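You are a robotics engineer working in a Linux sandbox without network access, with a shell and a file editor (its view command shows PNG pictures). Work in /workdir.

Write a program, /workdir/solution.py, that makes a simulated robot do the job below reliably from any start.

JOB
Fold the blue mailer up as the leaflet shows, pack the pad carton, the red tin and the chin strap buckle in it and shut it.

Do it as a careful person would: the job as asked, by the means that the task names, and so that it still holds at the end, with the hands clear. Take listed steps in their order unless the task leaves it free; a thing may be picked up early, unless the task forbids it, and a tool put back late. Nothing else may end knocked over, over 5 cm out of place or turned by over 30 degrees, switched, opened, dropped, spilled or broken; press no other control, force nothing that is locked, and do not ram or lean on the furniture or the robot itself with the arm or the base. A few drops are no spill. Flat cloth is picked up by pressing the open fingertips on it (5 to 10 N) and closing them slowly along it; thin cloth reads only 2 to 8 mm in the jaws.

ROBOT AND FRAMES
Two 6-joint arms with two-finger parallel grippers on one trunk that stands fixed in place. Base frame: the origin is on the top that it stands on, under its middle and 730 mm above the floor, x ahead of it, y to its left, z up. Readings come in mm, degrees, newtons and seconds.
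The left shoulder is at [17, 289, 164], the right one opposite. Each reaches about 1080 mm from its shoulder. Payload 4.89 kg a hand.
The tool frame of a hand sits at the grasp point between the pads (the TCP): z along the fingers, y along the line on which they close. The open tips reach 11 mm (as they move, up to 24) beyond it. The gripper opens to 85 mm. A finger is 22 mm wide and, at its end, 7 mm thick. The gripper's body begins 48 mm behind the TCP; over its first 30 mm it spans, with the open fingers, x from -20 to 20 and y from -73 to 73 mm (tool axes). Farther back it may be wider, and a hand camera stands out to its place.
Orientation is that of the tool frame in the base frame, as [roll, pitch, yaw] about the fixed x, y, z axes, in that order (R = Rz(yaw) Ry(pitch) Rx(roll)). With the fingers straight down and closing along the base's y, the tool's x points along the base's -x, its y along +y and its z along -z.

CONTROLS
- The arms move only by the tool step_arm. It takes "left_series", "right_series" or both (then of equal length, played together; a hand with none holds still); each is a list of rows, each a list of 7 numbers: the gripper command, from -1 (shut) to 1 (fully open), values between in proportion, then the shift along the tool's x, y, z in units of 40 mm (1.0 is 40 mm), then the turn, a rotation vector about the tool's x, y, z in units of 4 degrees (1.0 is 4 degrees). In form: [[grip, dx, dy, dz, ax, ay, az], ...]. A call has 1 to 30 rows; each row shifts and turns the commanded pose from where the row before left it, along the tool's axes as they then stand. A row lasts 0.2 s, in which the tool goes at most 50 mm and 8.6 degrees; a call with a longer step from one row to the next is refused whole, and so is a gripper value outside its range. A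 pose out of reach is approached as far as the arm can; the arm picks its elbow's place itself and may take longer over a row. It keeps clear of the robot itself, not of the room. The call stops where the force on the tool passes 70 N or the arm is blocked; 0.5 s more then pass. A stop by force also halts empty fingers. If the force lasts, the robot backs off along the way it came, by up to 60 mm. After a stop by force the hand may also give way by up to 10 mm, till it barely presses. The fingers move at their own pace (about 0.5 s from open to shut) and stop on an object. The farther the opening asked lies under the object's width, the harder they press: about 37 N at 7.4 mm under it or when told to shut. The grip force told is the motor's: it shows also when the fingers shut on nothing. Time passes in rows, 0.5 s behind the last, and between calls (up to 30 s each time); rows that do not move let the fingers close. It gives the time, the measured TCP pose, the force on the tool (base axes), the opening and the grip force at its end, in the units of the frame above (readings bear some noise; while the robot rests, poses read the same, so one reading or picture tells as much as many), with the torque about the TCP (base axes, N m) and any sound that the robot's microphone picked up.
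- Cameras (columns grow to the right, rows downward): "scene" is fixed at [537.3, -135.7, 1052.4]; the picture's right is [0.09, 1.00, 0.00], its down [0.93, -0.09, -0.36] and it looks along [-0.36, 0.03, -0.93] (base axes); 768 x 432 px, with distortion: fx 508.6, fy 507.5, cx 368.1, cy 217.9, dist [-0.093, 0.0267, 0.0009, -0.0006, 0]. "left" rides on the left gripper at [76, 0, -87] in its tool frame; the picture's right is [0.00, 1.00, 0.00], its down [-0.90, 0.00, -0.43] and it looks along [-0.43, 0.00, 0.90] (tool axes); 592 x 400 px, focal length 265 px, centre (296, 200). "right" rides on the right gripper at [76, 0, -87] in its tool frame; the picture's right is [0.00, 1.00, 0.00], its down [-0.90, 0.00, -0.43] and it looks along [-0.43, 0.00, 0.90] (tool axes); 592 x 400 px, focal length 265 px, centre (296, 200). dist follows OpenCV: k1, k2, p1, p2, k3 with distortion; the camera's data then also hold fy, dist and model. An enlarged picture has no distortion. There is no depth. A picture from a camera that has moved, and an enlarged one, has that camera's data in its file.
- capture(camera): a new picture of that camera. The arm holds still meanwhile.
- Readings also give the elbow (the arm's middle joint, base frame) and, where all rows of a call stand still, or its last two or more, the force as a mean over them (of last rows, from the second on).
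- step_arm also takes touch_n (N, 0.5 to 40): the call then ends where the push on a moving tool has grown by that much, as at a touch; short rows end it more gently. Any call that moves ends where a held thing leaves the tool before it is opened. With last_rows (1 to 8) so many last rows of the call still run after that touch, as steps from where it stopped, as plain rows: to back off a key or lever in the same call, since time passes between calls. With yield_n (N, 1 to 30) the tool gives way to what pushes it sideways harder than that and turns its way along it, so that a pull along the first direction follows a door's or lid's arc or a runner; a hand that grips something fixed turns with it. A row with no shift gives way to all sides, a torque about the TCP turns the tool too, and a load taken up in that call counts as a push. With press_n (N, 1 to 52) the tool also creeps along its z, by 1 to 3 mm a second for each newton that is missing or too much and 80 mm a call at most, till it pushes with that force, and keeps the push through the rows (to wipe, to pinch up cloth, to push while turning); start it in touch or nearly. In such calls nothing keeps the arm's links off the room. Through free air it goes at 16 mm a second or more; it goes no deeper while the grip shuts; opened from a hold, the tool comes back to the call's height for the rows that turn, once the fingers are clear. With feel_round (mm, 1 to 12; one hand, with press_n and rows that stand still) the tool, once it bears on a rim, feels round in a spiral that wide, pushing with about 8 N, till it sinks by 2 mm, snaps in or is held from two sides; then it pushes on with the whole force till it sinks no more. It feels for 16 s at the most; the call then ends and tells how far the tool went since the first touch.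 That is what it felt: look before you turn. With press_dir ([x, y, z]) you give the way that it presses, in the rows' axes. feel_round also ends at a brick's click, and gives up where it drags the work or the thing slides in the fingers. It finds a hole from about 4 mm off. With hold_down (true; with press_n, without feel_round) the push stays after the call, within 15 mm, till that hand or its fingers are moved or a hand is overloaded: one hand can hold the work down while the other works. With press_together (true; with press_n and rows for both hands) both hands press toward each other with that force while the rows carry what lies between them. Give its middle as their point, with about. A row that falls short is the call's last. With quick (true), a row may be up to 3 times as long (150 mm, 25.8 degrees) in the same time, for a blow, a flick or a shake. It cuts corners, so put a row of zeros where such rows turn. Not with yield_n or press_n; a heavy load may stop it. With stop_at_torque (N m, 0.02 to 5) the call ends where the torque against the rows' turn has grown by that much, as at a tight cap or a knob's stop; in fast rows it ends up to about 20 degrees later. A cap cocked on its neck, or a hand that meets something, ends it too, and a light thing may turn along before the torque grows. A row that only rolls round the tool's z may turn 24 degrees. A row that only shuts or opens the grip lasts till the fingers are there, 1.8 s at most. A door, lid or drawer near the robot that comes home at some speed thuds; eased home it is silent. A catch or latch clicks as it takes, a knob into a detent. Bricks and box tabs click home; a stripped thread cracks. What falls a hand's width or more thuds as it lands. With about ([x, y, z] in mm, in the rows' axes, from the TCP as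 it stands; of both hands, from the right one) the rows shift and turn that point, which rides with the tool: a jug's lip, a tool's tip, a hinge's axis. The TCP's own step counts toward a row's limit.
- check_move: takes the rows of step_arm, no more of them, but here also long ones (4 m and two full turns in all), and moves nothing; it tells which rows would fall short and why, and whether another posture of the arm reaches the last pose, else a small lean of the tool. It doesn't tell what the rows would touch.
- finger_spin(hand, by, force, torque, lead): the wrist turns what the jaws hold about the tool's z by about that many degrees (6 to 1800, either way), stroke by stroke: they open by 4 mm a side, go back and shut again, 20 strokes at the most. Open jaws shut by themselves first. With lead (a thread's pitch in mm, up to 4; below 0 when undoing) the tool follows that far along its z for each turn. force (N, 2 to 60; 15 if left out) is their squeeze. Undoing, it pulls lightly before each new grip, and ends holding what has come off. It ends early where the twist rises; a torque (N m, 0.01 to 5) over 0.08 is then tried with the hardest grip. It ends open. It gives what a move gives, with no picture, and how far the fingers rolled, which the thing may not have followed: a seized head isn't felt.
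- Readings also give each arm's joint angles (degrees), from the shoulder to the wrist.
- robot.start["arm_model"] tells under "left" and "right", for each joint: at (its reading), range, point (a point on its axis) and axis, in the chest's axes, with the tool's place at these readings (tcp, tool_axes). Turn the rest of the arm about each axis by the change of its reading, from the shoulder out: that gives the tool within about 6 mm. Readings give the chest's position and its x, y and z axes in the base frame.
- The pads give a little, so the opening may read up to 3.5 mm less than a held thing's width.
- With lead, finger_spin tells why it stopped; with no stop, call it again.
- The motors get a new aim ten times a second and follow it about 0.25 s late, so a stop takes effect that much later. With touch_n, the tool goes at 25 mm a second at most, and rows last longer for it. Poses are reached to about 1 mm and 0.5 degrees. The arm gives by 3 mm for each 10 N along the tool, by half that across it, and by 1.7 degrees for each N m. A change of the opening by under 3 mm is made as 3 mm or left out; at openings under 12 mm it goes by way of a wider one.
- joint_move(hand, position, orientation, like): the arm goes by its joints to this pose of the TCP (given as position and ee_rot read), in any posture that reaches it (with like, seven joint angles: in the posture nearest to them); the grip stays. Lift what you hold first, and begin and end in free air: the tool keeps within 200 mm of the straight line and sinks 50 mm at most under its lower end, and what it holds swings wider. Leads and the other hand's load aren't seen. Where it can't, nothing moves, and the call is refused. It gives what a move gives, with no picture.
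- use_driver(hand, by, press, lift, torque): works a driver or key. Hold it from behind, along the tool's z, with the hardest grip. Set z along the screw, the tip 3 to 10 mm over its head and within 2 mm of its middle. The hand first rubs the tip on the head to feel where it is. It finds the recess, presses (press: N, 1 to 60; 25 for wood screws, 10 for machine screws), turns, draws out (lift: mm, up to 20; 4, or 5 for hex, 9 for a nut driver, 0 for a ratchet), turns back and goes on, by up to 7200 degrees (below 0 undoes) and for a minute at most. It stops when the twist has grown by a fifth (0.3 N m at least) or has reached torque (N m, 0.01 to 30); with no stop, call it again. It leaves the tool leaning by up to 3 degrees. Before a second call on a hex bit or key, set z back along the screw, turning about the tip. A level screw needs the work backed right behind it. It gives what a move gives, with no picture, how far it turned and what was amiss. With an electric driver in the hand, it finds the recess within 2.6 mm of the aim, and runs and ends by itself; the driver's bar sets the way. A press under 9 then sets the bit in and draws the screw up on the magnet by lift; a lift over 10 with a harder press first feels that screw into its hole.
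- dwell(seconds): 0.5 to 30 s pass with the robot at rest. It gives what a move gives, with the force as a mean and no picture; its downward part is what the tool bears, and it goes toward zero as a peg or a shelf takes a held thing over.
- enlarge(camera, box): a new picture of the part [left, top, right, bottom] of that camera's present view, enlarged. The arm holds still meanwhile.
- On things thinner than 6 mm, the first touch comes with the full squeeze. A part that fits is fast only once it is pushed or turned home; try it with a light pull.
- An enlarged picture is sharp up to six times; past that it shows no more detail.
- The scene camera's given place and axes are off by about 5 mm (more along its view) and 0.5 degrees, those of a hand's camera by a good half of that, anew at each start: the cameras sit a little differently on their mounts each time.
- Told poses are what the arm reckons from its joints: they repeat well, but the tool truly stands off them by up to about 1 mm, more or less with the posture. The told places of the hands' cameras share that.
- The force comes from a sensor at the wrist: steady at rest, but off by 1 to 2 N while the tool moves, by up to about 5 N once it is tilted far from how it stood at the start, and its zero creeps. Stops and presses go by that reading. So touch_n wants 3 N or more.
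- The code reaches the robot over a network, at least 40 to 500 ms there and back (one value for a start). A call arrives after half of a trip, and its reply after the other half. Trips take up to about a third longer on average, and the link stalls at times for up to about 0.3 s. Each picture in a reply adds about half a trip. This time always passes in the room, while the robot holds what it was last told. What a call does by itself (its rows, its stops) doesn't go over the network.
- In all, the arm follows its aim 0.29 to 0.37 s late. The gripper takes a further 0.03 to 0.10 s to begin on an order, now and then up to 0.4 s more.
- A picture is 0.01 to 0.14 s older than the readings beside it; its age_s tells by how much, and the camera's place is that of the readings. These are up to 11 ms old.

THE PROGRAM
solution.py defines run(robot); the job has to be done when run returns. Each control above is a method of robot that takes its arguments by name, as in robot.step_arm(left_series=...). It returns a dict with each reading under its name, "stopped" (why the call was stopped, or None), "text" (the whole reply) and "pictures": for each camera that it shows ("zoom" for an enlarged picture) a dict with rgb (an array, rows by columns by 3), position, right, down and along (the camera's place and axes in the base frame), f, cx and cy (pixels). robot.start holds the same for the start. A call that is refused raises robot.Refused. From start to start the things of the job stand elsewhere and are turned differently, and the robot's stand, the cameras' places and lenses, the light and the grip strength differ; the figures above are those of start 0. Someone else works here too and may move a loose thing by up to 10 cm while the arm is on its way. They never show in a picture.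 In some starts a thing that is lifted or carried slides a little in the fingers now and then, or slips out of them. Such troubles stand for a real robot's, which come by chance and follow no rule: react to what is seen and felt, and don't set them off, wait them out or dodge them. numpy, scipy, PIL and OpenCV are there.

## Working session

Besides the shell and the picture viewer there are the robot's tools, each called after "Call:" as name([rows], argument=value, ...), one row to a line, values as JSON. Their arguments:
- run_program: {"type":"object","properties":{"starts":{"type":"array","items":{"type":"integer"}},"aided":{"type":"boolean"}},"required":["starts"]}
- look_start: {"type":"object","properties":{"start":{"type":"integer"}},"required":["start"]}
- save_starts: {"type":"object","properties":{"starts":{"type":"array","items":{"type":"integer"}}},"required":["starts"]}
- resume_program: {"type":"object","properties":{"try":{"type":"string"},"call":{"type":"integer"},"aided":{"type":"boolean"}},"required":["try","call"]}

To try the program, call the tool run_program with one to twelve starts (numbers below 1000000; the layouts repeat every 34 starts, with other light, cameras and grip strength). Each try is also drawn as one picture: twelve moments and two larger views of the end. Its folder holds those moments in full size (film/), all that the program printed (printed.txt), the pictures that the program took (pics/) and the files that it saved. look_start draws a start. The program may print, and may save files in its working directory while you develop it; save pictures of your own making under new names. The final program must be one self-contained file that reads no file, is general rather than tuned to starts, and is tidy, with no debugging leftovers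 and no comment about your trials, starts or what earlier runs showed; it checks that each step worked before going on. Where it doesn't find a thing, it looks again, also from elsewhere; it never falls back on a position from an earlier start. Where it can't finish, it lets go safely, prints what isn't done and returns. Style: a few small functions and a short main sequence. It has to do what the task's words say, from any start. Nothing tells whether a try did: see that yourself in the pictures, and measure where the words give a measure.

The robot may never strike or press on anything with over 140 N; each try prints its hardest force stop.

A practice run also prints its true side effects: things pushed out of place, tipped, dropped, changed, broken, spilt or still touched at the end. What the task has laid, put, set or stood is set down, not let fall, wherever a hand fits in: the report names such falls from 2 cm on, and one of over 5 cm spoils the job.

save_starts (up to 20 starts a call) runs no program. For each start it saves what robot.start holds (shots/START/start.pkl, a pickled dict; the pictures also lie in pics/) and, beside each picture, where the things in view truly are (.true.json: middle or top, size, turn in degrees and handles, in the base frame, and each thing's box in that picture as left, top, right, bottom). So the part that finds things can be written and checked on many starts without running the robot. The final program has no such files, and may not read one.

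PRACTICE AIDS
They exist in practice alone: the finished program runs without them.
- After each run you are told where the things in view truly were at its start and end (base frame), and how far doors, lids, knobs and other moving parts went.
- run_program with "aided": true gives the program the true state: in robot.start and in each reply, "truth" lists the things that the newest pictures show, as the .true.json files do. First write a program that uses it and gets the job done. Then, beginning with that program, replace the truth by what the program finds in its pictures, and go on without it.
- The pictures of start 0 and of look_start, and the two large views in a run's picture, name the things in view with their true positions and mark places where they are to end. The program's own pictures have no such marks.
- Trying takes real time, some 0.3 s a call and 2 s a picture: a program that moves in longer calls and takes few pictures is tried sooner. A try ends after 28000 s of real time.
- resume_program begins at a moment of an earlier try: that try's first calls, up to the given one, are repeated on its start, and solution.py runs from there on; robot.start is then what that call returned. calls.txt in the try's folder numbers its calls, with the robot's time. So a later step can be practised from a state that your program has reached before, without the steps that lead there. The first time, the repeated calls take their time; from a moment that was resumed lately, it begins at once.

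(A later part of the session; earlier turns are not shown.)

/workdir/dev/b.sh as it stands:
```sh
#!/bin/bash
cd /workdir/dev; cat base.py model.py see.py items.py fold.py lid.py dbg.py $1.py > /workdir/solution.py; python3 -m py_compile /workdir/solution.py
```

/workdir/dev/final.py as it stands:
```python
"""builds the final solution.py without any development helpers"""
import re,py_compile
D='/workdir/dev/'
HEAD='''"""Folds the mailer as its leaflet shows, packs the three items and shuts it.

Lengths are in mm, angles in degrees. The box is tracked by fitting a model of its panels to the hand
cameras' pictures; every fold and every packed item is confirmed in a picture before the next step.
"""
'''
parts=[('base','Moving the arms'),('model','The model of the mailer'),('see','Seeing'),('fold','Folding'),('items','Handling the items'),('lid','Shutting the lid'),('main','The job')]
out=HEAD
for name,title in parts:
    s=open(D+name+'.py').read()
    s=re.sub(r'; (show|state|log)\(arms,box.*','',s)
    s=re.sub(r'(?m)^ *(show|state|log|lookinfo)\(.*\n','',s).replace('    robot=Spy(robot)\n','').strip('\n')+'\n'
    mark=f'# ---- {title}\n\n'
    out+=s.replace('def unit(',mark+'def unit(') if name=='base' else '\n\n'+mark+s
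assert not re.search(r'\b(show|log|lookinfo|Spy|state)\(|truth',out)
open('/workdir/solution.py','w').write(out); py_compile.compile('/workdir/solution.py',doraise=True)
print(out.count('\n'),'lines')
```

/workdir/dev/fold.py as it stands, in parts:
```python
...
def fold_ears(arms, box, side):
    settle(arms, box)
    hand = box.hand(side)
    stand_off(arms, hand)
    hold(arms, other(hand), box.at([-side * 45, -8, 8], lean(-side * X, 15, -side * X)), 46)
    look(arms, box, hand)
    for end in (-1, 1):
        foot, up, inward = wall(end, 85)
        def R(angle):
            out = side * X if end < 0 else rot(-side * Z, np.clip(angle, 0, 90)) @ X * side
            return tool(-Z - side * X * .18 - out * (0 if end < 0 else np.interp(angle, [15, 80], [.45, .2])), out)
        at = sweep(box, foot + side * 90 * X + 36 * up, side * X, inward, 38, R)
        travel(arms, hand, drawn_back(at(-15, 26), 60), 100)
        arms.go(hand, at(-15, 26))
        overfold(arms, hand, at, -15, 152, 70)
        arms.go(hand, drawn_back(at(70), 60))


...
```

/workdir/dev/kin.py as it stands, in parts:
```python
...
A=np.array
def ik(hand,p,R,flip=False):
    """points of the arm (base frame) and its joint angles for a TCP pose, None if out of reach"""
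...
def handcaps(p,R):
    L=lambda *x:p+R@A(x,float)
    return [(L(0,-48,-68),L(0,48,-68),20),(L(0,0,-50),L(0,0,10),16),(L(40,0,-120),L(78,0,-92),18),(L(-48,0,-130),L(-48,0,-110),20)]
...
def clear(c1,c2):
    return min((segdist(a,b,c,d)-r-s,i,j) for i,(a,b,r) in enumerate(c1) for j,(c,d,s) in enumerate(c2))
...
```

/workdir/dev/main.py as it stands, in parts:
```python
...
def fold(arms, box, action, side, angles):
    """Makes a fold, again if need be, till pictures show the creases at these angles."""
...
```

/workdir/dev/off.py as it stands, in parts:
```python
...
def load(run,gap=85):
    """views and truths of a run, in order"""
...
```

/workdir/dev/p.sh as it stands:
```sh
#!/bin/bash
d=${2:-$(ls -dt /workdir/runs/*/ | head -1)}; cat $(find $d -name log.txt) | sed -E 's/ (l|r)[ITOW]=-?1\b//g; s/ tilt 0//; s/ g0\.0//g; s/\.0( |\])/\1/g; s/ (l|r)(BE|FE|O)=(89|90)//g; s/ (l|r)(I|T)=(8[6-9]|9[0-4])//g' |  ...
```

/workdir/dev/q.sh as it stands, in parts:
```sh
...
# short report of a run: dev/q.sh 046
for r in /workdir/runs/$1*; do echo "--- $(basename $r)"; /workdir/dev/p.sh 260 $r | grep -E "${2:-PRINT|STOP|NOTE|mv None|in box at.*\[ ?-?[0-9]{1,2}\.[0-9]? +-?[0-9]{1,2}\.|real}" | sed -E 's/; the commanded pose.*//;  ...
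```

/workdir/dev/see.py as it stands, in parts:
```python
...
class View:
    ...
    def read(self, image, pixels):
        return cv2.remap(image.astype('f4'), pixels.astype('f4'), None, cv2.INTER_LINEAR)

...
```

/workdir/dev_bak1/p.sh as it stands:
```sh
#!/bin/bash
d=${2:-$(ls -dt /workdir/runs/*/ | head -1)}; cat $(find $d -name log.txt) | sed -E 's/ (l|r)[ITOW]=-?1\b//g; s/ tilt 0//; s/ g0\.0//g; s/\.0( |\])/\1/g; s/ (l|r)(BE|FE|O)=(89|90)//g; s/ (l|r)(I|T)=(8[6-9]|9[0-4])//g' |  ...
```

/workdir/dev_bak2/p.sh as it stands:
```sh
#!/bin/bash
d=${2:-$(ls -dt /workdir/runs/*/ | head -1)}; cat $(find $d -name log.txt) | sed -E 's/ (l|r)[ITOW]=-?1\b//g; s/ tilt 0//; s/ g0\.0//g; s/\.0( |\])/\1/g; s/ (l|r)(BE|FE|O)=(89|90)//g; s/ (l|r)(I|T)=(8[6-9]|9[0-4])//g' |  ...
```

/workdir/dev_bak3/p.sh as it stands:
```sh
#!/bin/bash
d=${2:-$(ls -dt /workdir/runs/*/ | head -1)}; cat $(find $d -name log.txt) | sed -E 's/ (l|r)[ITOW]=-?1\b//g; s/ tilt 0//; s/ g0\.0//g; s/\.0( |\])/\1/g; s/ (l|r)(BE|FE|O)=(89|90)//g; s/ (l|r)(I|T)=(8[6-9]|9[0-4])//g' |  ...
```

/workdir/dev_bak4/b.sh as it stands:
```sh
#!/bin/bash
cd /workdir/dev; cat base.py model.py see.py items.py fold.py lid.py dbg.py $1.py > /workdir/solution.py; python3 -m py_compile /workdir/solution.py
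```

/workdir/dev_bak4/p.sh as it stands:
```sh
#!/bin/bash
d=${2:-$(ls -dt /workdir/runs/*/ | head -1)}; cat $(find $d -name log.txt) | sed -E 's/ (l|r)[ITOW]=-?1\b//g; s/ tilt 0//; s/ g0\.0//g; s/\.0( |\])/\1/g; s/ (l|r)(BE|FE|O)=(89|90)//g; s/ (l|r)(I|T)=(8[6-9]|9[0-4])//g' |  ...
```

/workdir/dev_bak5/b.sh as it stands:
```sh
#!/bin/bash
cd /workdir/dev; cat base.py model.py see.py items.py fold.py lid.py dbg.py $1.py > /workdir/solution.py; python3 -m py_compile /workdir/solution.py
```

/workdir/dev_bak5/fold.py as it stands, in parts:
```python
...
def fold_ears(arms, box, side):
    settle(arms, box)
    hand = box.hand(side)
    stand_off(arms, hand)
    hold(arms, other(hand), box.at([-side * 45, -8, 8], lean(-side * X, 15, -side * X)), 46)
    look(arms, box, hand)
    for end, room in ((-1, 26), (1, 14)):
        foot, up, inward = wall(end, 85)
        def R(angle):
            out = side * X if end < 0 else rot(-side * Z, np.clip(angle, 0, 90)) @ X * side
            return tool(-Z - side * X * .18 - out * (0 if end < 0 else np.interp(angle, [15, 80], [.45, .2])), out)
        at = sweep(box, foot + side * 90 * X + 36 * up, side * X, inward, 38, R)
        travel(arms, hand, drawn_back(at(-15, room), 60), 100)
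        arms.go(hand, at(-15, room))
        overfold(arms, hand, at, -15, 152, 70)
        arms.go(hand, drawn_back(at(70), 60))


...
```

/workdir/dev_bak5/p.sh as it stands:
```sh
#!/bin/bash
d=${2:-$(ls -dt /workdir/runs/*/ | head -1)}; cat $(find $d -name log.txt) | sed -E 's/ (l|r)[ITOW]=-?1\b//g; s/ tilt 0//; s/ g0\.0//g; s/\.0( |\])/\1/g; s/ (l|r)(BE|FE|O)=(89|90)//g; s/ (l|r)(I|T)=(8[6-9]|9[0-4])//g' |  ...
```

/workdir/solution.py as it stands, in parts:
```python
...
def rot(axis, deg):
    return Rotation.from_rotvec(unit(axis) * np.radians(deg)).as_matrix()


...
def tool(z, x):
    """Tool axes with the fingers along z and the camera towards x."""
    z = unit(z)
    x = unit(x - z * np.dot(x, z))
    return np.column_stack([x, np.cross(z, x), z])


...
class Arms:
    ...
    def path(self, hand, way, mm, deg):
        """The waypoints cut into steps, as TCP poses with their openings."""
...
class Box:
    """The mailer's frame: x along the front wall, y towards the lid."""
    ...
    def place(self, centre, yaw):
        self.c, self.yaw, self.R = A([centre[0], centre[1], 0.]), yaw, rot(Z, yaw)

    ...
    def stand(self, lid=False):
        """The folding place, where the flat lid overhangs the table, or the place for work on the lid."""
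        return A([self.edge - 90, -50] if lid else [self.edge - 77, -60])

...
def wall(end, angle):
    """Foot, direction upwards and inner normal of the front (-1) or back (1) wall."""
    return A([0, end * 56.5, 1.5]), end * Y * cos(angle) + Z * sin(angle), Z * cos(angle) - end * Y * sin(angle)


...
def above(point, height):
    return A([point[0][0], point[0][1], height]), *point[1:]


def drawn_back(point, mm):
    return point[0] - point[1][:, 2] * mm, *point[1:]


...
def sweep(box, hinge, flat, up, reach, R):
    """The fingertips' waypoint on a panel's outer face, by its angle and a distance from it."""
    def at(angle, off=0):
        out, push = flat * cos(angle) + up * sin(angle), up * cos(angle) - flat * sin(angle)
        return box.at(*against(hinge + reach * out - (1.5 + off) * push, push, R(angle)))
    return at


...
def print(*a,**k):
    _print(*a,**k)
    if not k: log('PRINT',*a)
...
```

```bash
cd /workdir; cat > tmp/x1.py <<'E'
import sys,os; sys.path[:0]=['/workdir','/workdir/dev']; os.chdir('/workdir/tmp')
from kin import *
import solution as S
X,Y,Z=S.X,S.Y,S.Z
for E in (350,400):
  x=380; vice=[(A([x-85,428,216.]),A([x+85,428,216.]),10),(A([x,420,216.]),A([x,500,216.]),20)]
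  vice=[(a+[E-350,dy,0],b+[E-350,dy,0],r) for a,b,r in vice for dy in(0,-50)]
  box=S.Box(); box.edge=E; box.place(box.stand(),-72); side=-1; end=1
  foot,up,inward=S.wall(end,85)
  def R(angle):
    out=S.rot(-side*Z,np.clip(angle,0,90))@X*side
    return S.tool(-Z-side*X*.18-out*np.interp(angle,[15,80],[.45,.2]),out)
  at=S.sweep(box,foot+side*90*X+36*up,side*X,inward,38,R)
  for a,room in((-15,14),(-15,26),(-15,22),(-25,18),(-33,14)):
    o=[]
    for w in (S.above(S.drawn_back(at(a,room),60),250),S.above(S.drawn_back(at(a,room),60),170),S.above(S.drawn_back(at(a,room),60),100),S.drawn_back(at(a,room),60),S.drawn_back(at(a,room),30),at(a,room)):
        p=w[0]-w[1][:,2]*24; q,c=ik('left',p,w[1]); d=clear((c+handcaps(p,w[1]))[2:],vice); o.append((round(d[0]),*d[1:]))
    print(E,a,room,np.round(box.R.T@(at(a,room)[0]-box.c)),o)
E
python3 tmp/x1.py; grep -h -o "vice screw bar[^}]*" shots/*/pics/000_*.true.json | head -0; python3 - <<'E'
import json,glob,collections
c=collections.Counter()
for n in range(34):
    s=set()
    for f in glob.glob(f'/workdir/shots/{n}/pics/*.true.json'):
        for t in json.load(open(f))['things']:
            if t['name']=='vice screw bar': s.add(tuple(t['centre'][:2]))
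    for k in s: c[k]+=1
print(c)
E
```

```text
350 -15 14 [-120.   93.   34.] [(142, 8, 1), (117, 8, 1), (71, 3, 0), (61, 3, 0), (34, 3, 0), (14, 3, 1)]
350 -15 26 [-117.  105.   33.] [(141, 8, 1), (115, 8, 1), (64, 3, 0), (53, 3, 0), (26, 3, 0), (4, 3, 1)]
350 -15 22 [-118.  101.   34.] [(141, 8, 1), (115, 8, 1), (66, 3, 0), (56, 3, 0), (29, 3, 0), (7, 3, 1)]
350 -25 18 [-112.  102.   34.] [(146, 8, 1), (118, 3, 0), (60, 3, 0), (50, 3, 0), (24, 3, 0), (0, 3, 1)]
350 -33 14 [-107.  102.   34.] [(149, 8, 1), (115, 3, 0), (57, 3, 0), (46, 3, 0), (21, 3, 0), (-5, 3, 1)]
400 -15 14 [-120.   93.   34.] [(142, 8, 1), (117, 8, 1), (76, 3, 0), (67, 3, 0), (42, 3, 0), (21, 3, 1)]
400 -15 26 [-117.  105.   33.] [(141, 8, 1), (115, 8, 1), (68, 3, 0), (58, 3, 0), (33, 3, 0), (12, 3, 1)]
400 -15 22 [-118.  101.   34.] [(141, 8, 1), (115, 8, 1), (71, 3, 0), (61, 3, 0), (36, 3, 0), (15, 3, 1)]
400 -25 18 [-112.  102.   34.] [(146, 8, 1), (121, 8, 1), (66, 3, 0), (55, 3, 0), (31, 3, 0), (8, 3, 1)]
400 -33 14 [-107.  102.   34.] [(149, 8, 1), (120, 3, 0), (63, 3, 0), (52, 3, 0), (28, 3, 1), (3, 3, 1)]
Counter({(380.0, 528.0): 8, (430.0, 478.0): 8, (380.0, 428.0): 3, (430.0, 428.0): 3, (380.0, 478.0): 1, (430.0, 378.0): 1, (430.0, 528.0): 1})
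```

```bash
cd /workdir; python3 - <<'E'
p='dev/fold.py'; s=open(p).read()
s=s.replace("    for end in (-1, 1):\n","    for end, room in ((-1, 26), (1, 22)):\n").replace("at(-15, 26)","at(-15, room)")
open(p,'w').write(s)
E
dev/b.sh main
```

```text
(no output)
```

Call:
run_program(starts=[10,11,18,58,21,25,26], aided=true)

```text
start 10: the program ran to its end; ended at 926 s after 402 calls; force stops 0; side effects: none; picture: runs/058_start10/film.png
truly, at the start (base frame, mm): blue mailer middle [255.0, -20.0, 2.0], turned 103.0 degrees; pad carton middle [239.0, -368.0, 9.0], turned 171.0 degrees; chin strap buckle middle [186.0, 249.0, 8.0], turned -175.0 degrees; vice screw bar middle [430.0, 428.0, 216.0], turned to -0.0 degrees (shut 0.0, open 200.0); blue mailer left front ear middle [366.0, -113.0, 2.0], turned to -0.0 degrees (shut 90.0, open 0.0); blue mailer left inner wall middle [299.0, -209.0, 2.0], turned to 0.0 degrees (shut 90.0, open 0.0); sanding block middle [760.0, 628.0, 185.0], turned -6.0 degrees; blue mailer left wall top middle [291.0, -176.0, 2.0], turned to 0.0 degrees (shut 90.0, open 0.0); blue mailer left outer wall middle [283.0, -142.0, 2.0], turned to -0.0 degrees (shut 90.0, open 0.0)
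truly, at the end (base frame, mm): blue mailer middle [310.0, -50.0, 2.0], turned -76.0 degrees; pad carton middle [322.0, -100.0, 12.0], turned 18.0 degrees; blue mailer inside top [314.0, -49.0, 3.0], turned -76.0 degrees; red tin middle [314.0, 8.0, 12.0], turned 34.0 degrees; chin strap buckle middle [297.0, -42.0, 11.0], turned 14.0 degrees; blue mailer right wall top middle [331.0, -138.0, 65.0], turned to 89.1 degrees (shut 90.0, open 0.0); blue mailer right outer wall middle [332.0, -141.0, 33.0], turned to 89.6 degrees (shut 90.0, open 0.0); blue mailer right lid wing middle [330.0, -130.0, 39.0], turned to 90.2 degrees (shut 90.0, open 0.0); blue mailer right inner wall middle [330.0, -134.0, 34.0], turned to 90.2 degrees (shut 90.0, open 0.0); blue mailer right front ear middle [300.0, -145.0, 32.0], turned to 89.5 degrees (shut 90.0, open 0.0); blue mailer lid middle [310.0, -50.0, 62.0], turned to 91.4 degrees (shut 90.0, open 0.0); blue mailer left wall top middle [288.0, 37.0, 65.0], turned to 90.5 degrees (shut 90.0, open 0.0); blue mailer back wall middle [364.0, -37.0, 33.0], turned to 90.9 degrees (shut 90.0, open 0.0); blue mailer tuck flap middle [258.0, -63.0, 32.0], turned to 88.1 degrees (shut 90.0, open 0.0); blue mailer left outer wall middle [288.0, 40.0, 33.0], turned to 89.6 degrees (shut 90.0, open 0.0); blue mailer front wall middle [255.0, -64.0, 33.0], turned to 89.3 degrees (shut 90.0, open 0.0)
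truly, parts that move: vice screw bar turns from 0 (shut) to 200 (open) degrees: -0 at the start, -0 to -0 on the way, -0 at the end; blue mailer left front ear turns from 90 (shut) to 0 (open) degrees: -0 at the start, -22.2 to 143.6 on the way, 89.5 at the end; blue mailer left inner wall turns from 90 (shut) to 0 (open) degrees: 0 at the start, 0 to 100 on the way, 88.9 at the end; blue mailer left wall top turns from 90 (shut) to 0 (open) degrees: 0 at the start, -0.8 to 99.5 on the way, 90.5 at the end; blue mailer left outer wall turns from 90 (shut) to 0 (open) degrees: -0 at the start, -0 to 90.4 on the way, 89.6 at the end; blue mailer right inner wall turns from 90 (shut) to 0 (open) degrees: 0 at the start, 0 to 99.7 on the way, 90.2 at the end; blue mailer front wall turns from 90 (shut) to 0 (open) degrees: 0 at the start, 0 to 144.5 on the way, 89.3 at the end; blue mailer back wall turns from 90 (shut) to 0 (open) degrees: -0 at the start, -0 to 149.3 on the way, 90.9 at the end
The mailer is folded, packed and shut.

start 11: the program ran to its end; ended at 1106 s after 432 calls; force stops 0; side effects: none; picture: runs/058_start11/film.png
truly, at the start (base frame, mm): blue mailer middle [223.0, -59.0, 2.0], turned 55.0 degrees; pad carton middle [171.0, -344.0, 9.0], turned 164.0 degrees; blue mailer inside top [220.0, -57.0, 3.0], turned 55.0 degrees; red tin middle [260.0, 231.0, 9.0], turned 159.0 degrees; chin strap buckle middle [26.0, 236.0, 8.0], turned -45.0 degrees; vice screw bar middle [380.0, 428.0, 216.0], turned to -0.0 degrees (shut 0.0, open 200.0); vice jaw middle [380.0, 503.0, 240.0], slid to -0.0 (shut 0.0, open 80.0); blue mailer right inner wall middle [334.0, 101.0, 2.0], turned to 0.0 degrees (shut 90.0, open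 0.0); blue mailer front wall middle [296.0, -109.0, 2.0], turned to 0.0 degrees (shut 90.0, open 0.0); blue mailer left front ear middle [229.0, -203.0, 2.0], turned to -0.0 degrees (shut 90.0, open 0.0); blue mailer right wall top middle [314.0, 72.0, 2.0], turned to 0.0 degrees (shut 90.0, open 0.0); blue mailer right front ear middle [360.0, -14.0, 2.0], turned to -0.0 degrees (shut 90.0, open 0.0); blue mailer right outer wall middle [295.0, 44.0, 2.0], turned to -0.0 degrees (shut 90.0, open 0.0)
truly, at the end (base frame, mm): blue mailer middle [262.0, -52.0, 2.0], turned -76.0 degrees; pad carton middle [272.0, -105.0, 12.0], turned 15.0 degrees; blue mailer inside top [266.0, -51.0, 3.0], turned -76.0 degrees; red tin middle [271.0, 10.0, 12.0], turned -31.0 degrees; chin strap buckle middle [252.0, -43.0, 11.0], turned -164.0 degrees; vice screw bar middle [380.0, 428.0, 216.0], turned to -0.0 degrees (shut 0.0, open 200.0); vice jaw middle [380.0, 503.0, 240.0], slid to -0.0 (shut 0.0, open 80.0); blue mailer right wall top middle [285.0, -139.0, 65.0], turned to 88.9 degrees (shut 90.0, open 0.0); blue mailer right outer wall middle [286.0, -142.0, 33.0], turned to 89.6 degrees (shut 90.0, open 0.0); blue mailer right lid wing middle [284.0, -130.0, 39.0], turned to 90.9 degrees (shut 90.0, open 0.0); blue mailer right inner wall middle [284.0, -135.0, 34.0], turned to 90.5 degrees (shut 90.0, open 0.0); blue mailer right front ear middle [254.0, -147.0, 32.0], turned to 89.5 degrees (shut 90.0, open 0.0); blue mailer lid middle [263.0, -51.0, 62.0], turned to 91.4 degrees (shut 90.0, open 0.0); blue mailer back wall middle [317.0, -38.0, 33.0], turned to 90.9 degrees (shut 90.0, open 0.0); blue mailer left wall top middle [240.0, 36.0, 65.0], turned to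 89.8 degrees (shut 90.0, open 0.0); blue mailer tuck flap middle [210.0, -65.0, 32.0], turned to 88.1 degrees (shut 90.0, open 0.0)
truly, parts that move: vice screw bar turns from 0 (shut) to 200 (open) degrees: -0 at the start, -0 to -0 on the way, -0 at the end; vice jaw slides from 0 (shut) to 80 (open) mm: -0 at the start, -0 to -0 on the way, -0 at the end; blue mailer right inner wall turns from 90 (shut) to 0 (open) degrees: 0 at the start, 0 to 109.7 on the way, 90.5 at the end; blue mailer front wall turns from 90 (shut) to 0 (open) degrees: 0 at the start, 0 to 146.8 on the way, 89.4 at the end; blue mailer left front ear turns from 90 (shut) to 0 (open) degrees: -0 at the start, -27.9 to 145.8 on the way, 89.5 at the end; blue mailer right wall top turns from 90 (shut) to 0 (open) degrees: 0 at the start, 0 to 99 on the way, 88.9 at the end; blue mailer right front ear turns from 90 (shut) to 0 (open) degrees: -0 at the start, -27.9 to 144.7 on the way, 89.5 at the end; blue mailer right outer wall turns from 90 (shut) to 0 (open) degrees: -0 at the start, -0 to 90.4 on the way, 89.6 at the end
The mailer is folded, packed and shut.

start 18: the program ran to its end; ended at 1024 s after 402 calls; force stops 0; side effects: none; picture: runs/058_start18/film.png
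truly, at the start (base frame, mm): blue mailer middle [242.0, -80.0, 2.0], turned 99.0 degrees; pad carton middle [261.0, -421.0, 9.0], turned -144.0 degrees; blue mailer inside top [238.0, -81.0, 3.0], turned 99.0 degrees; red tin middle [81.0, 88.0, 9.0], turned 111.0 degrees; chin strap buckle middle [117.0, 250.0, 8.0], turned 59.0 degrees; blue mailer front wall middle [328.0, -66.0, 2.0], turned to 0.0 degrees (shut 90.0, open 0.0); blue mailer right front ear middle [309.0, 47.0, 2.0], turned to -0.0 degrees (shut 90.0, open 0.0); blue mailer left front ear middle [346.0, -180.0, 2.0], turned to -0.0 degrees (shut 90.0, open 0.0); blue mailer left inner wall middle [274.0, -272.0, 2.0], turned to 0.0 degrees (shut 90.0, open 0.0); blue mailer left wall top middle [268.0, -238.0, 2.0], turned to 0.0 degrees (shut 90.0, open 0.0); blue mailer right outer wall middle [221.0, 43.0, 2.0], turned to -0.0 degrees (shut 90.0, open 0.0); vice screw bar middle [380.0, 428.0, 216.0], turned to -0.0 degrees (shut 0.0, open 200.0); blue mailer right wall top middle [216.0, 77.0, 2.0], turned to 0.0 degrees (shut 90.0, open 0.0)
truly, at the end (base frame, mm): blue mailer middle [262.0, -51.0, 2.0], turned -76.0 degrees; pad carton middle [274.0, -103.0, 12.0], turned 16.0 degrees; blue mailer inside top [265.0, -50.0, 3.0], turned -76.0 degrees; red tin middle [266.0, 8.0, 12.0], turned -51.0 degrees; chin strap buckle middle [249.0, -43.0, 11.0], turned -165.0 degrees; vice screw bar middle [380.0, 428.0, 216.0], turned to -0.0 degrees (shut 0.0, open 200.0); blue mailer right wall top middle [283.0, -139.0, 65.0], turned to 86.9 degrees (shut 90.0, open 0.0); blue mailer right outer wall middle [284.0, -142.0, 33.0], turned to 89.6 degrees (shut 90.0, open 0.0); blue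 mailer right lid wing middle [282.0, -130.0, 39.0], turned to 91.1 degrees (shut 90.0, open 0.0); blue mailer right inner wall middle [282.0, -135.0, 34.0], turned to 92.5 degrees (shut 90.0, open 0.0); blue mailer right front ear middle [252.0, -146.0, 32.0], turned to 89.5 degrees (shut 90.0, open 0.0); blue mailer lid middle [262.0, -51.0, 62.0], turned to 91.4 degrees (shut 90.0, open 0.0); blue mailer back wall middle [316.0, -38.0, 33.0], turned to 90.9 degrees (shut 90.0, open 0.0); blue mailer left wall top middle [240.0, 36.0, 65.0], turned to 88.0 degrees (shut 90.0, open 0.0); blue mailer tuck flap middle [209.0, -64.0, 32.0], turned to 88.1 degrees (shut 90.0, open 0.0); blue mailer front wall middle [206.0, -65.0, 33.0], turned to 89.4 degrees (shut 90.0, open 0.0)
truly, parts that move: blue mailer front wall turns from 90 (shut) to 0 (open) degrees: 0 at the start, 0 to 145.1 on the way, 89.4 at the end; blue mailer right front ear turns from 90 (shut) to 0 (open) degrees: -0 at the start, -23.8 to 144 on the way, 89.5 at the end; blue mailer left front ear turns from 90 (shut) to 0 (open) degrees: -0 at the start, -23.8 to 144.7 on the way, 89.5 at the end; blue mailer left inner wall turns from 90 (shut) to 0 (open) degrees: 0 at the start, 0 to 109 on the way, 91.4 at the end; blue mailer left wall top turns from 90 (shut) to 0 (open) degrees: 0 at the start, -0.8 to 99.5 on the way, 88 at the end; blue mailer right outer wall turns from 90 (shut) to 0 (open) degrees: -0 at the start, -0 to 90.4 on the way, 89.6 at the end; vice screw bar turns from 0 (shut) to 200 (open) degrees: -0 at the start, -0 to -0 on the way, -0 at the end; blue mailer right wall top turns from 90 (shut) to 0 (open) degrees: 0 at the start, 0 to 99 on the way, 86.9 at the end
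The mailer is folded, packed and shut.

start 58: the program ran to its end; ended at 1063 s after 438 calls; force stops 0; side effects: none; picture: runs/058_start58/film.png
truly, at the start (base frame, mm): blue mailer middle [262.0, -208.0, 2.0], turned 51.0 degrees; pad carton middle [286.0, -461.0, 9.0], turned 51.0 degrees; blue mailer inside top [259.0, -206.0, 3.0], turned 51.0 degrees; red tin middle [290.0, 193.0, 9.0], turned -86.0 degrees; chin strap buckle middle [234.0, 94.0, 8.0], turned -95.0 degrees; blue mailer right inner wall middle [385.0, -58.0, 2.0], turned to 0.0 degrees (shut 90.0, open 0.0); blue mailer right wall top middle [363.0, -84.0, 2.0], turned to 0.0 degrees (shut 90.0, open 0.0); blue mailer right outer wall middle [341.0, -111.0, 2.0], turned to -0.0 degrees (shut 90.0, open 0.0); blue mailer front wall middle [330.0, -264.0, 2.0], turned to 0.0 degrees (shut 90.0, open 0.0); blue mailer left front ear middle [257.0, -352.0, 2.0], turned to -0.0 degrees (shut 90.0, open 0.0); blue mailer right back ear middle [268.0, -65.0, 2.0], turned to 0.0 degrees (shut 90.0, open 0.0); blue mailer right front ear middle [402.0, -174.0, 2.0], turned to -0.0 degrees (shut 90.0, open 0.0); blue mailer right lid wing middle [193.0, -16.0, 2.0], turned to 0.0 degrees (shut 90.0, open 0.0); blue mailer back wall middle [194.0, -153.0, 2.0], turned to -0.0 degrees (shut 90.0, open 0.0); blue mailer left outer wall middle [183.0, -305.0, 2.0], turned to -0.0 degrees (shut 90.0, open 0.0); blue mailer left wall top middle [161.0, -332.0, 2.0], turned to 0.0 degrees (shut 90.0, open 0.0)
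truly, at the end (base frame, mm): blue mailer middle [308.0, -51.0, 2.0], turned -76.0 degrees; pad carton middle [319.0, -103.0, 12.0], turned -167.0 degrees; blue mailer inside top [312.0, -50.0, 3.0], turned -76.0 degrees; red tin middle [319.0, 7.0, 12.0], turned -175.0 degrees; chin strap buckle middle [298.0, -43.0, 11.0], turned 14.0 degrees; vice screw bar middle [430.0, 378.0, 216.0], turned to -0.0 degrees (shut 0.0, open 200.0); vice jaw middle [430.0, 453.0, 240.0], slid to -0.0 (shut 0.0, open 80.0); blue mailer right wall top middle [330.0, -139.0, 65.0], turned to 88.8 degrees (shut 90.0, open 0.0); blue mailer right outer wall middle [331.0, -142.0, 33.0], turned to 89.6 degrees (shut 90.0, open 0.0); blue mailer right lid wing middle [329.0, -130.0, 39.0], turned to 90.6 degrees (shut 90.0, open 0.0); blue mailer right inner wall middle [329.0, -135.0, 34.0], turned to 90.5 degrees (shut 90.0, open 0.0); blue mailer right front ear middle [299.0, -146.0, 32.0], turned to 89.5 degrees (shut 90.0, open 0.0); blue mailer lid middle [309.0, -51.0, 62.0], turned to 91.4 degrees (shut 90.0, open 0.0); blue mailer back wall middle [363.0, -38.0, 33.0], turned to 90.9 degrees (shut 90.0, open 0.0); blue mailer left wall top middle [287.0, 36.0, 65.0], turned to 88.2 degrees (shut 90.0, open 0.0); blue mailer tuck flap middle [256.0, -64.0, 32.0], turned to 88.1 degrees (shut 90.0, open 0.0)
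truly, parts that move: blue mailer right inner wall turns from 90 (shut) to 0 (open) degrees: 0 at the start, 0 to 99.9 on the way, 90.5 at the end; blue mailer right wall top turns from 90 (shut) to 0 (open) degrees: 0 at the start, 0 to 99.1 on the way, 88.8 at the end; blue mailer right outer wall turns from 90 (shut) to 0 (open) degrees: -0 at the start, -0 to 90.4 on the way, 89.6 at the end; blue mailer front wall turns from 90 (shut) to 0 (open) degrees: 0 at the start, 0 to 146.7 on the way, 89.4 at the end; blue mailer left front ear turns from 90 (shut) to 0 (open) degrees: -0 at the start, -27.9 to 144 on the way, 89.5 at the end; blue mailer right back ear turns from 90 (shut) to 0 (open) degrees: 0 at the start, -44.5 to 145.1 on the way, 89.5 at the end; blue mailer right front ear turns from 90 (shut) to 0 (open) degrees: -0 at the start, -27.9 to 146.5 on the way, 89.5 at the end; blue mailer right lid wing turns from 90 (shut) to 0 (open) degrees: 0 at the start, -1.5 to 155.6 on the way, 90.6 at the end
The mailer is folded, packed and shut.

start 21: the program ran to its end; ended at 979 s after 418 calls; force stops 0; side effects: none; picture: runs/058_start21/film.png
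truly, at the start (base frame, mm): blue mailer middle [229.0, -31.0, 2.0], turned 70.0 degrees; pad carton middle [251.0, -427.0, 9.0], turned -90.0 degrees; blue mailer inside top [225.0, -30.0, 3.0], turned 70.0 degrees; red tin middle [205.0, 224.0, 9.0], turned -86.0 degrees; chin strap buckle middle [92.0, 267.0, 8.0], turned -121.0 degrees; blue mailer right front ear middle [350.0, 46.0, 2.0], turned to -0.0 degrees (shut 90.0, open 0.0); blue mailer left front ear middle [270.0, -169.0, 2.0], turned to -0.0 degrees (shut 90.0, open 0.0); blue mailer right inner wall middle [296.0, 151.0, 2.0], turned to 0.0 degrees (shut 90.0, open 0.0); blue mailer front wall middle [311.0, -62.0, 2.0], turned to 0.0 degrees (shut 90.0, open 0.0); vice screw bar middle [380.0, 528.0, 216.0], turned to -0.0 degrees (shut 0.0, open 200.0); blue mailer right wall top middle [285.0, 119.0, 2.0], turned to 0.0 degrees (shut 90.0, open 0.0); blue mailer right outer wall middle [272.0, 86.0, 2.0], turned to -0.0 degrees (shut 90.0, open 0.0); blue mailer left outer wall middle [185.0, -148.0, 2.0], turned to -0.0 degrees (shut 90.0, open 0.0)
truly, at the end (base frame, mm): blue mailer middle [261.0, -51.0, 2.0], turned -76.0 degrees; pad carton middle [270.0, -103.0, 12.0], turned -162.0 degrees; blue mailer inside top [265.0, -51.0, 3.0], turned -76.0 degrees; red tin middle [271.0, 8.0, 12.0], turned 112.0 degrees; chin strap buckle middle [251.0, -43.0, 11.0], turned 13.0 degrees; blue mailer right wall top middle [282.0, -139.0, 65.0], turned to 89.6 degrees (shut 90.0, open 0.0); vice jaw middle [380.0, 602.0, 240.0], slid to -0.0 (shut 0.0, open 80.0); blue mailer right outer wall middle [283.0, -142.0, 33.0], turned to 89.6 degrees (shut 90.0, open 0.0); blue mailer right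 lid wing middle [281.0, -130.0, 39.0], turned to 91.7 degrees (shut 90.0, open 0.0); blue mailer right inner wall middle [281.0, -135.0, 34.0], turned to 89.7 degrees (shut 90.0, open 0.0); blue mailer right front ear middle [251.0, -147.0, 32.0], turned to 89.5 degrees (shut 90.0, open 0.0); blue mailer lid middle [262.0, -51.0, 62.0], turned to 91.4 degrees (shut 90.0, open 0.0); blue mailer back wall middle [315.0, -38.0, 33.0], turned to 90.9 degrees (shut 90.0, open 0.0); blue mailer left wall top middle [240.0, 36.0, 65.0], turned to 88.4 degrees (shut 90.0, open 0.0); blue mailer tuck flap middle [209.0, -64.0, 32.0], turned to 88.1 degrees (shut 90.0, open 0.0); blue mailer front wall middle [206.0, -65.0, 33.0], turned to 89.3 degrees (shut 90.0, open 0.0)
truly, parts that move: blue mailer right front ear turns from 90 (shut) to 0 (open) degrees: -0 at the start, -27.8 to 147 on the way, 89.5 at the end; blue mailer left front ear turns from 90 (shut) to 0 (open) degrees: -0 at the start, -27.8 to 145.6 on the way, 89.5 at the end; blue mailer right inner wall turns from 90 (shut) to 0 (open) degrees: 0 at the start, 0 to 109.2 on the way, 89.7 at the end; blue mailer front wall turns from 90 (shut) to 0 (open) degrees: 0 at the start, 0 to 146.5 on the way, 89.3 at the end; vice screw bar turns from 0 (shut) to 200 (open) degrees: -0 at the start, -0 to -0 on the way, -0 at the end; blue mailer right wall top turns from 90 (shut) to 0 (open) degrees: 0 at the start, 0 to 98.5 on the way, 89.6 at the end; blue mailer right outer wall turns from 90 (shut) to 0 (open) degrees: -0 at the start, -0 to 90.4 on the way, 89.6 at the end; blue mailer left outer wall turns from 90 (shut) to 0 (open) degrees: -0 at the start, -0 to 90.4 on the way, 89.6 at the end
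The mailer is folded, packed and shut.

start 25: the program ran to its end; ended at 958 s after 406 calls; force stops 0; side effects: none; picture: runs/058_start25/film.png
truly, at the start (base frame, mm): blue mailer middle [261.0, -16.0, 2.0], turned 117.0 degrees; pad carton middle [325.0, -311.0, 9.0], turned 66.0 degrees; blue mailer inside top [258.0, -18.0, 3.0], turned 117.0 degrees; red tin middle [45.0, 180.0, 9.0], turned -107.0 degrees; chin strap buckle middle [304.0, 210.0, 8.0], turned -150.0 degrees; vice screw bar middle [430.0, 478.0, 216.0], turned to -0.0 degrees (shut 0.0, open 200.0); vice jaw middle [430.0, 552.0, 240.0], slid to -0.0 (shut 0.0, open 80.0); blue mailer left inner wall middle [349.0, -189.0, 2.0], turned to 0.0 degrees (shut 90.0, open 0.0); blue mailer left front ear middle [391.0, -79.0, 2.0], turned to -0.0 degrees (shut 90.0, open 0.0); blue mailer left wall top middle [334.0, -159.0, 2.0], turned to 0.0 degrees (shut 90.0, open 0.0); blue mailer left outer wall middle [318.0, -128.0, 2.0], turned to -0.0 degrees (shut 90.0, open 0.0); blue mailer left back ear middle [236.0, -158.0, 2.0], turned to 0.0 degrees (shut 90.0, open 0.0); blue mailer front wall middle [339.0, 23.0, 2.0], turned to 0.0 degrees (shut 90.0, open 0.0)
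truly, at the end (base frame, mm): blue mailer middle [308.0, -51.0, 2.0], turned -76.0 degrees; pad carton middle [321.0, -102.0, 12.0], turned -162.0 degrees; blue mailer inside top [312.0, -50.0, 3.0], turned -76.0 degrees; red tin middle [314.0, 8.0, 12.0], turned 164.0 degrees; chin strap buckle middle [296.0, -43.0, 11.0], turned 14.0 degrees; vice screw bar middle [430.0, 478.0, 216.0], turned to -0.0 degrees (shut 0.0, open 200.0); vice jaw middle [430.0, 552.0, 240.0], slid to -0.0 (shut 0.0, open 80.0); blue mailer right wall top middle [329.0, -139.0, 65.0], turned to 88.1 degrees (shut 90.0, open 0.0); blue mailer right outer wall middle [330.0, -142.0, 33.0], turned to 89.6 degrees (shut 90.0, open 0.0); blue mailer right lid wing middle [328.0, -130.0, 39.0], turned to 91.4 degrees (shut 90.0, open 0.0); blue mailer right inner wall middle [328.0, -135.0, 34.0], turned to 91.2 degrees (shut 90.0, open 0.0); blue mailer right front ear middle [298.0, -146.0, 32.0], turned to 89.5 degrees (shut 90.0, open 0.0); blue mailer lid middle [308.0, -51.0, 62.0], turned to 91.4 degrees (shut 90.0, open 0.0); blue mailer back wall middle [362.0, -38.0, 33.0], turned to 90.9 degrees (shut 90.0, open 0.0); blue mailer left wall top middle [286.0, 36.0, 65.0], turned to 87.7 degrees (shut 90.0, open 0.0); blue mailer tuck flap middle [256.0, -64.0, 32.0], turned to 88.1 degrees (shut 90.0, open 0.0)
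truly, parts that move: vice screw bar turns from 0 (shut) to 200 (open) degrees: -0 at the start, -0 to -0 on the way, -0 at the end; vice jaw slides from 0 (shut) to 80 (open) mm: -0 at the start, -0 to -0 on the way, -0 at the end; blue mailer left inner wall turns from 90 (shut) to 0 (open) degrees: 0 at the start, 0 to 109.5 on the way, 91.7 at the end; blue mailer left front ear turns from 90 (shut) to 0 (open) degrees: -0 at the start, -22.4 to 144.4 on the way, 89.5 at the end; blue mailer left wall top turns from 90 (shut) to 0 (open) degrees: 0 at the start, -0.7 to 99.5 on the way, 87.7 at the end; blue mailer left outer wall turns from 90 (shut) to 0 (open) degrees: -0 at the start, -0 to 90.4 on the way, 89.6 at the end; blue mailer left back ear turns from 90 (shut) to 0 (open) degrees: 0 at the start, -34.5 to 144.4 on the way, 89.5 at the end; blue mailer front wall turns from 90 (shut) to 0 (open) degrees: 0 at the start, 0 to 144.6 on the way, 89.4 at the end
The mailer is folded, packed and shut.

start 26: the program ran to its end; ended at 1128 s after 417 calls; force stops 0; side effects: none; picture: runs/058_start26/film.png
truly, at the start (base frame, mm): blue mailer middle [228.0, 17.0, 2.0], turned 119.0 degrees; pad carton middle [113.0, -259.0, 9.0], turned -159.0 degrees; blue mailer inside top [225.0, 15.0, 3.0], turned 119.0 degrees; red tin middle [191.0, 293.0, 9.0], turned 167.0 degrees; chin strap buckle middle [306.0, 219.0, 8.0], turned -142.0 degrees; blue mailer left front ear middle [359.0, -42.0, 2.0], turned to -0.0 degrees (shut 90.0, open 0.0); blue mailer right front ear middle [249.0, 160.0, 2.0], turned to -0.0 degrees (shut 90.0, open 0.0); blue mailer left inner wall middle [322.0, -153.0, 2.0], turned to 0.0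 degrees (shut 90.0, open 0.0); blue mailer left wall top middle [305.0, -123.0, 2.0], turned to 0.0 degrees (shut 90.0, open 0.0); blue mailer left outer wall middle [288.0, -92.0, 2.0], turned to -0.0 degrees (shut 90.0, open 0.0); blue mailer front wall middle [305.0, 59.0, 2.0], turned to 0.0 degrees (shut 90.0, open 0.0)
truly, at the end (base frame, mm): blue mailer middle [261.0, -50.0, 2.0], turned -76.0 degrees; pad carton middle [272.0, -101.0, 12.0], turned 17.0 degrees; blue mailer inside top [265.0, -50.0, 3.0], turned -76.0 degrees; red tin middle [271.0, 8.0, 12.0], turned 40.0 degrees; chin strap buckle middle [253.0, -42.0, 11.0], turned -166.0 degrees; blue mailer right wall top middle [283.0, -138.0, 65.0], turned to 86.4 degrees (shut 90.0, open 0.0); blue mailer right outer wall middle [284.0, -141.0, 33.0], turned to 89.6 degrees (shut 90.0, open 0.0); blue mailer right lid wing middle [282.0, -129.0, 39.0], turned to 90.6 degrees (shut 90.0, open 0.0); blue mailer right inner wall middle [282.0, -134.0, 34.0], turned to 92.9 degrees (shut 90.0, open 0.0); blue mailer right front ear middle [252.0, -146.0, 32.0], turned to 89.5 degrees (shut 90.0, open 0.0); blue mailer lid middle [262.0, -50.0, 62.0], turned to 91.4 degrees (shut 90.0, open 0.0); blue mailer back wall middle [316.0, -37.0, 33.0], turned to 90.9 degrees (shut 90.0, open 0.0); blue mailer left wall top middle [240.0, 37.0, 64.0], turned to 91.2 degrees (shut 90.0, open 0.0); blue mailer tuck flap middle [209.0, -64.0, 32.0], turned to 88.1 degrees (shut 90.0, open 0.0); blue mailer front wall middle [206.0, -64.0, 33.0], turned to 89.3 degrees (shut 90.0, open 0.0); blue mailer left outer wall middle [239.0, 40.0, 33.0], turned to 89.6 degrees (shut 90.0, open 0.0)
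truly, parts that move: blue mailer left front ear turns from 90 (shut) to 0 (open) degrees: -0 at the start, -24.7 to 144.6 on the way, 89.5 at the end; blue mailer right front ear turns from 90 (shut) to 0 (open) degrees: -0 at the start, -24.7 to 143.4 on the way, 89.5 at the end; blue mailer left inner wall turns from 90 (shut) to 0 (open) degrees: 0 at the start, 0 to 108.2 on the way, 88.1 at the end; blue mailer left wall top turns from 90 (shut) to 0 (open) degrees: 0 at the start, -0.8 to 99.5 on the way, 91.2 at the end; blue mailer left outer wall turns from 90 (shut) to 0 (open) degrees: -0 at the start, -0 to 90.4 on the way, 89.6 at the end; blue mailer front wall turns from 90 (shut) to 0 (open) degrees: 0 at the start, 0 to 145.4 on the way, 89.3 at the end; blue mailer right outer wall turns from 90 (shut) to 0 (open) degrees: -0 at the start, -0 to 90.4 on the way, 89.6 at the end; blue mailer right wall top turns from 90 (shut) to 0 (open) degrees: 0 at the start, 0 to 99.1 on the way, 86.4 at the end
The mailer is folded, packed and shut.
```

```bash
cd /workdir; cat > dev/r.sh <<'E'
#!/bin/bash
# roll report
for r in /workdir/runs/$1*; do echo "-- $(basename $r)"; /workdir/dev/p.sh 260 $r | awk '/== raising the back/{c=1} /== turning/{c=0} /== rolling/{c=2} /== packing/{c=0} c==1&&/CHECK/{sub(/.*\|/,"");print} c==2&&/pinched|rolled|HEARD/{print} /PRINT|STOP/&&!/left the tool/{print}' | sed -E 's/M\[[^]]*\] -?[0-9]+//; s/; the comm.*//; s/ t=[0-9]+//; s/#[0-9]+ (pinched|rolled) [lr]\[[^ ]* [^ ]* ([^]]*)\] F\[[^ ]* [^ ]* ([^]]*)\]/\1 z\2 F\3/; s/ (l|r)(BE|FE)=8[0-9]//g; s/HEARD [0-9]+//; s/ +/ /g' | cut -c1-150 | tr '\n' ';'; echo; done
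E
chmod +x dev/r.sh; dev/r.sh 058
```

```text
-- 058_start10
 B=88 F=81 lBE=-16 rBE=-16 rFE=-9; click, click;pinched z16.3 F3.8 g9.6 | tilt 1 B=87 F=87 lid=1 rI=99 rT=81;rolled z15.3 F40.5 g9.6 | B=87 F=86 lid=1 rI=97 rT=83; click, click;pinched z15.9 F-0.5 g9.1 | tilt 1 B=89 F=89 lI=100 lT=80;rolled z14 F39.7 g9.1 | B=89 F=88 lI=97 lT=83;PRINT The mailer is folded, packed and shut.;
-- 058_start11
 B=90 F=80 rBE=-20 rFE=-12;pinched z16.1 F5.2 g9.2 | B=87 F=86 rI=110 rT=70; click, click;rolled z14.8 F40.9 g9.2 | B=87 F=86 rI=99 rT=81;pinched z17.7 F4.7 g9.2 | F=88 lI=111 lT=69; click, click;rolled z16 F40.9 g9.5 | F=88 lI=97 lT=83;PRINT The mailer is folded, packed and shut.;
-- 058_start18
 B=89 F=81 rBE=-18 rFE=-10;pinched z17.3 F9.2 g9.7 | B=87 F=86 rI=109 rT=71; click, click;rolled z2.1 F28.4 g9.7 | B=87 F=86 rI=95 rT=85;pinched z16 F0.4 g9.2 | F=88 lI=109 lT=71; click, click;rolled z10.2 F38.5 g9.2 | F=88 lI=97 lT=83;PRINT The mailer is folded, packed and shut.;
-- 058_start21
 B=89 F=80 rBE=-18 rFE=-12;pinched z15.7 F5.5 g9.1 | B=86 F=86 rI=109 rT=71; click, click;rolled z2.4 F32.7 g9.1 | B=88 F=86 rI=96 rT=84;pinched z16 F3.1 g9.1 | F=88 lI=108 lT=72; click, click;rolled z2.4 F36.9 g9.1 | B=89 F=88 lI=95;PRINT The mailer is folded, packed and shut.;
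-- 058_start25
 B=89 F=80 rBE=-17 rFE=-9; click, click;pinched z17.9 F1.1 g9.7 | B=87 F=86 rI=100 rT=81;rolled z15.4 F38.7 g9.7 | B=87 F=86 rI=96 rT=85;pinched z18 F0.3 g9.4 | F=88 lI=108 lT=72; click, click;rolled z13 F36.2 g9.7 | F=88 lI=97 lT=83;PRINT The mailer is folded, packed and shut.;
-- 058_start26
 B=90 F=80 lBE=-21 rBE=-21 rFE=-10;pinched z17.1 F1.8 g9.1 | B=87 F=86 rI=107 rT=74; click, click;rolled z15.3 F38.5 g9.6 | B=87 F=86 rI=98 rT=82; click, click;pinched z15 F0.4 g9.1 | F=88 lI=99 lT=81;rolled z14.1 F38.9 g9.1 | F=88 lI=96 lT=84;PRINT The mailer is folded, packed and shut.;
-- 058_start58
 B=91 F=80 rBE=-22 rFE=-12; click, click;pinched z16.1 F4 g9.2 | tilt 1 B=87 F=87 rI=100 rT=80;rolled z14.5 F40 g9.6 | B=87 F=86 rI=97 rT=83;pinched z19 F1.8 g9.2 | F=88 lI=107 lT=74; click, click;rolled z10.5 F32.4 g9.2 | F=88 lI=97 lT=83;PRINT The mailer is folded, packed and shut.;
```

```bash
cd /workdir; rm -rf dev_bak6; cp -r dev dev_bak6; python3 dev/final.py; cp solution.py tmp/final_v1.py; grep -n "print(" solution.py
```

```text
1286 lines
598:                print(f'Drawing the {hand} hand back: {error}')
606:        print(f'Interrupted: {error}')
1282:            print(f'Stopped: {error}. Not done:', ', '.join(name for name, *_ in steps[i:]))
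1286:    print('The mailer is folded, packed and shut.')
```

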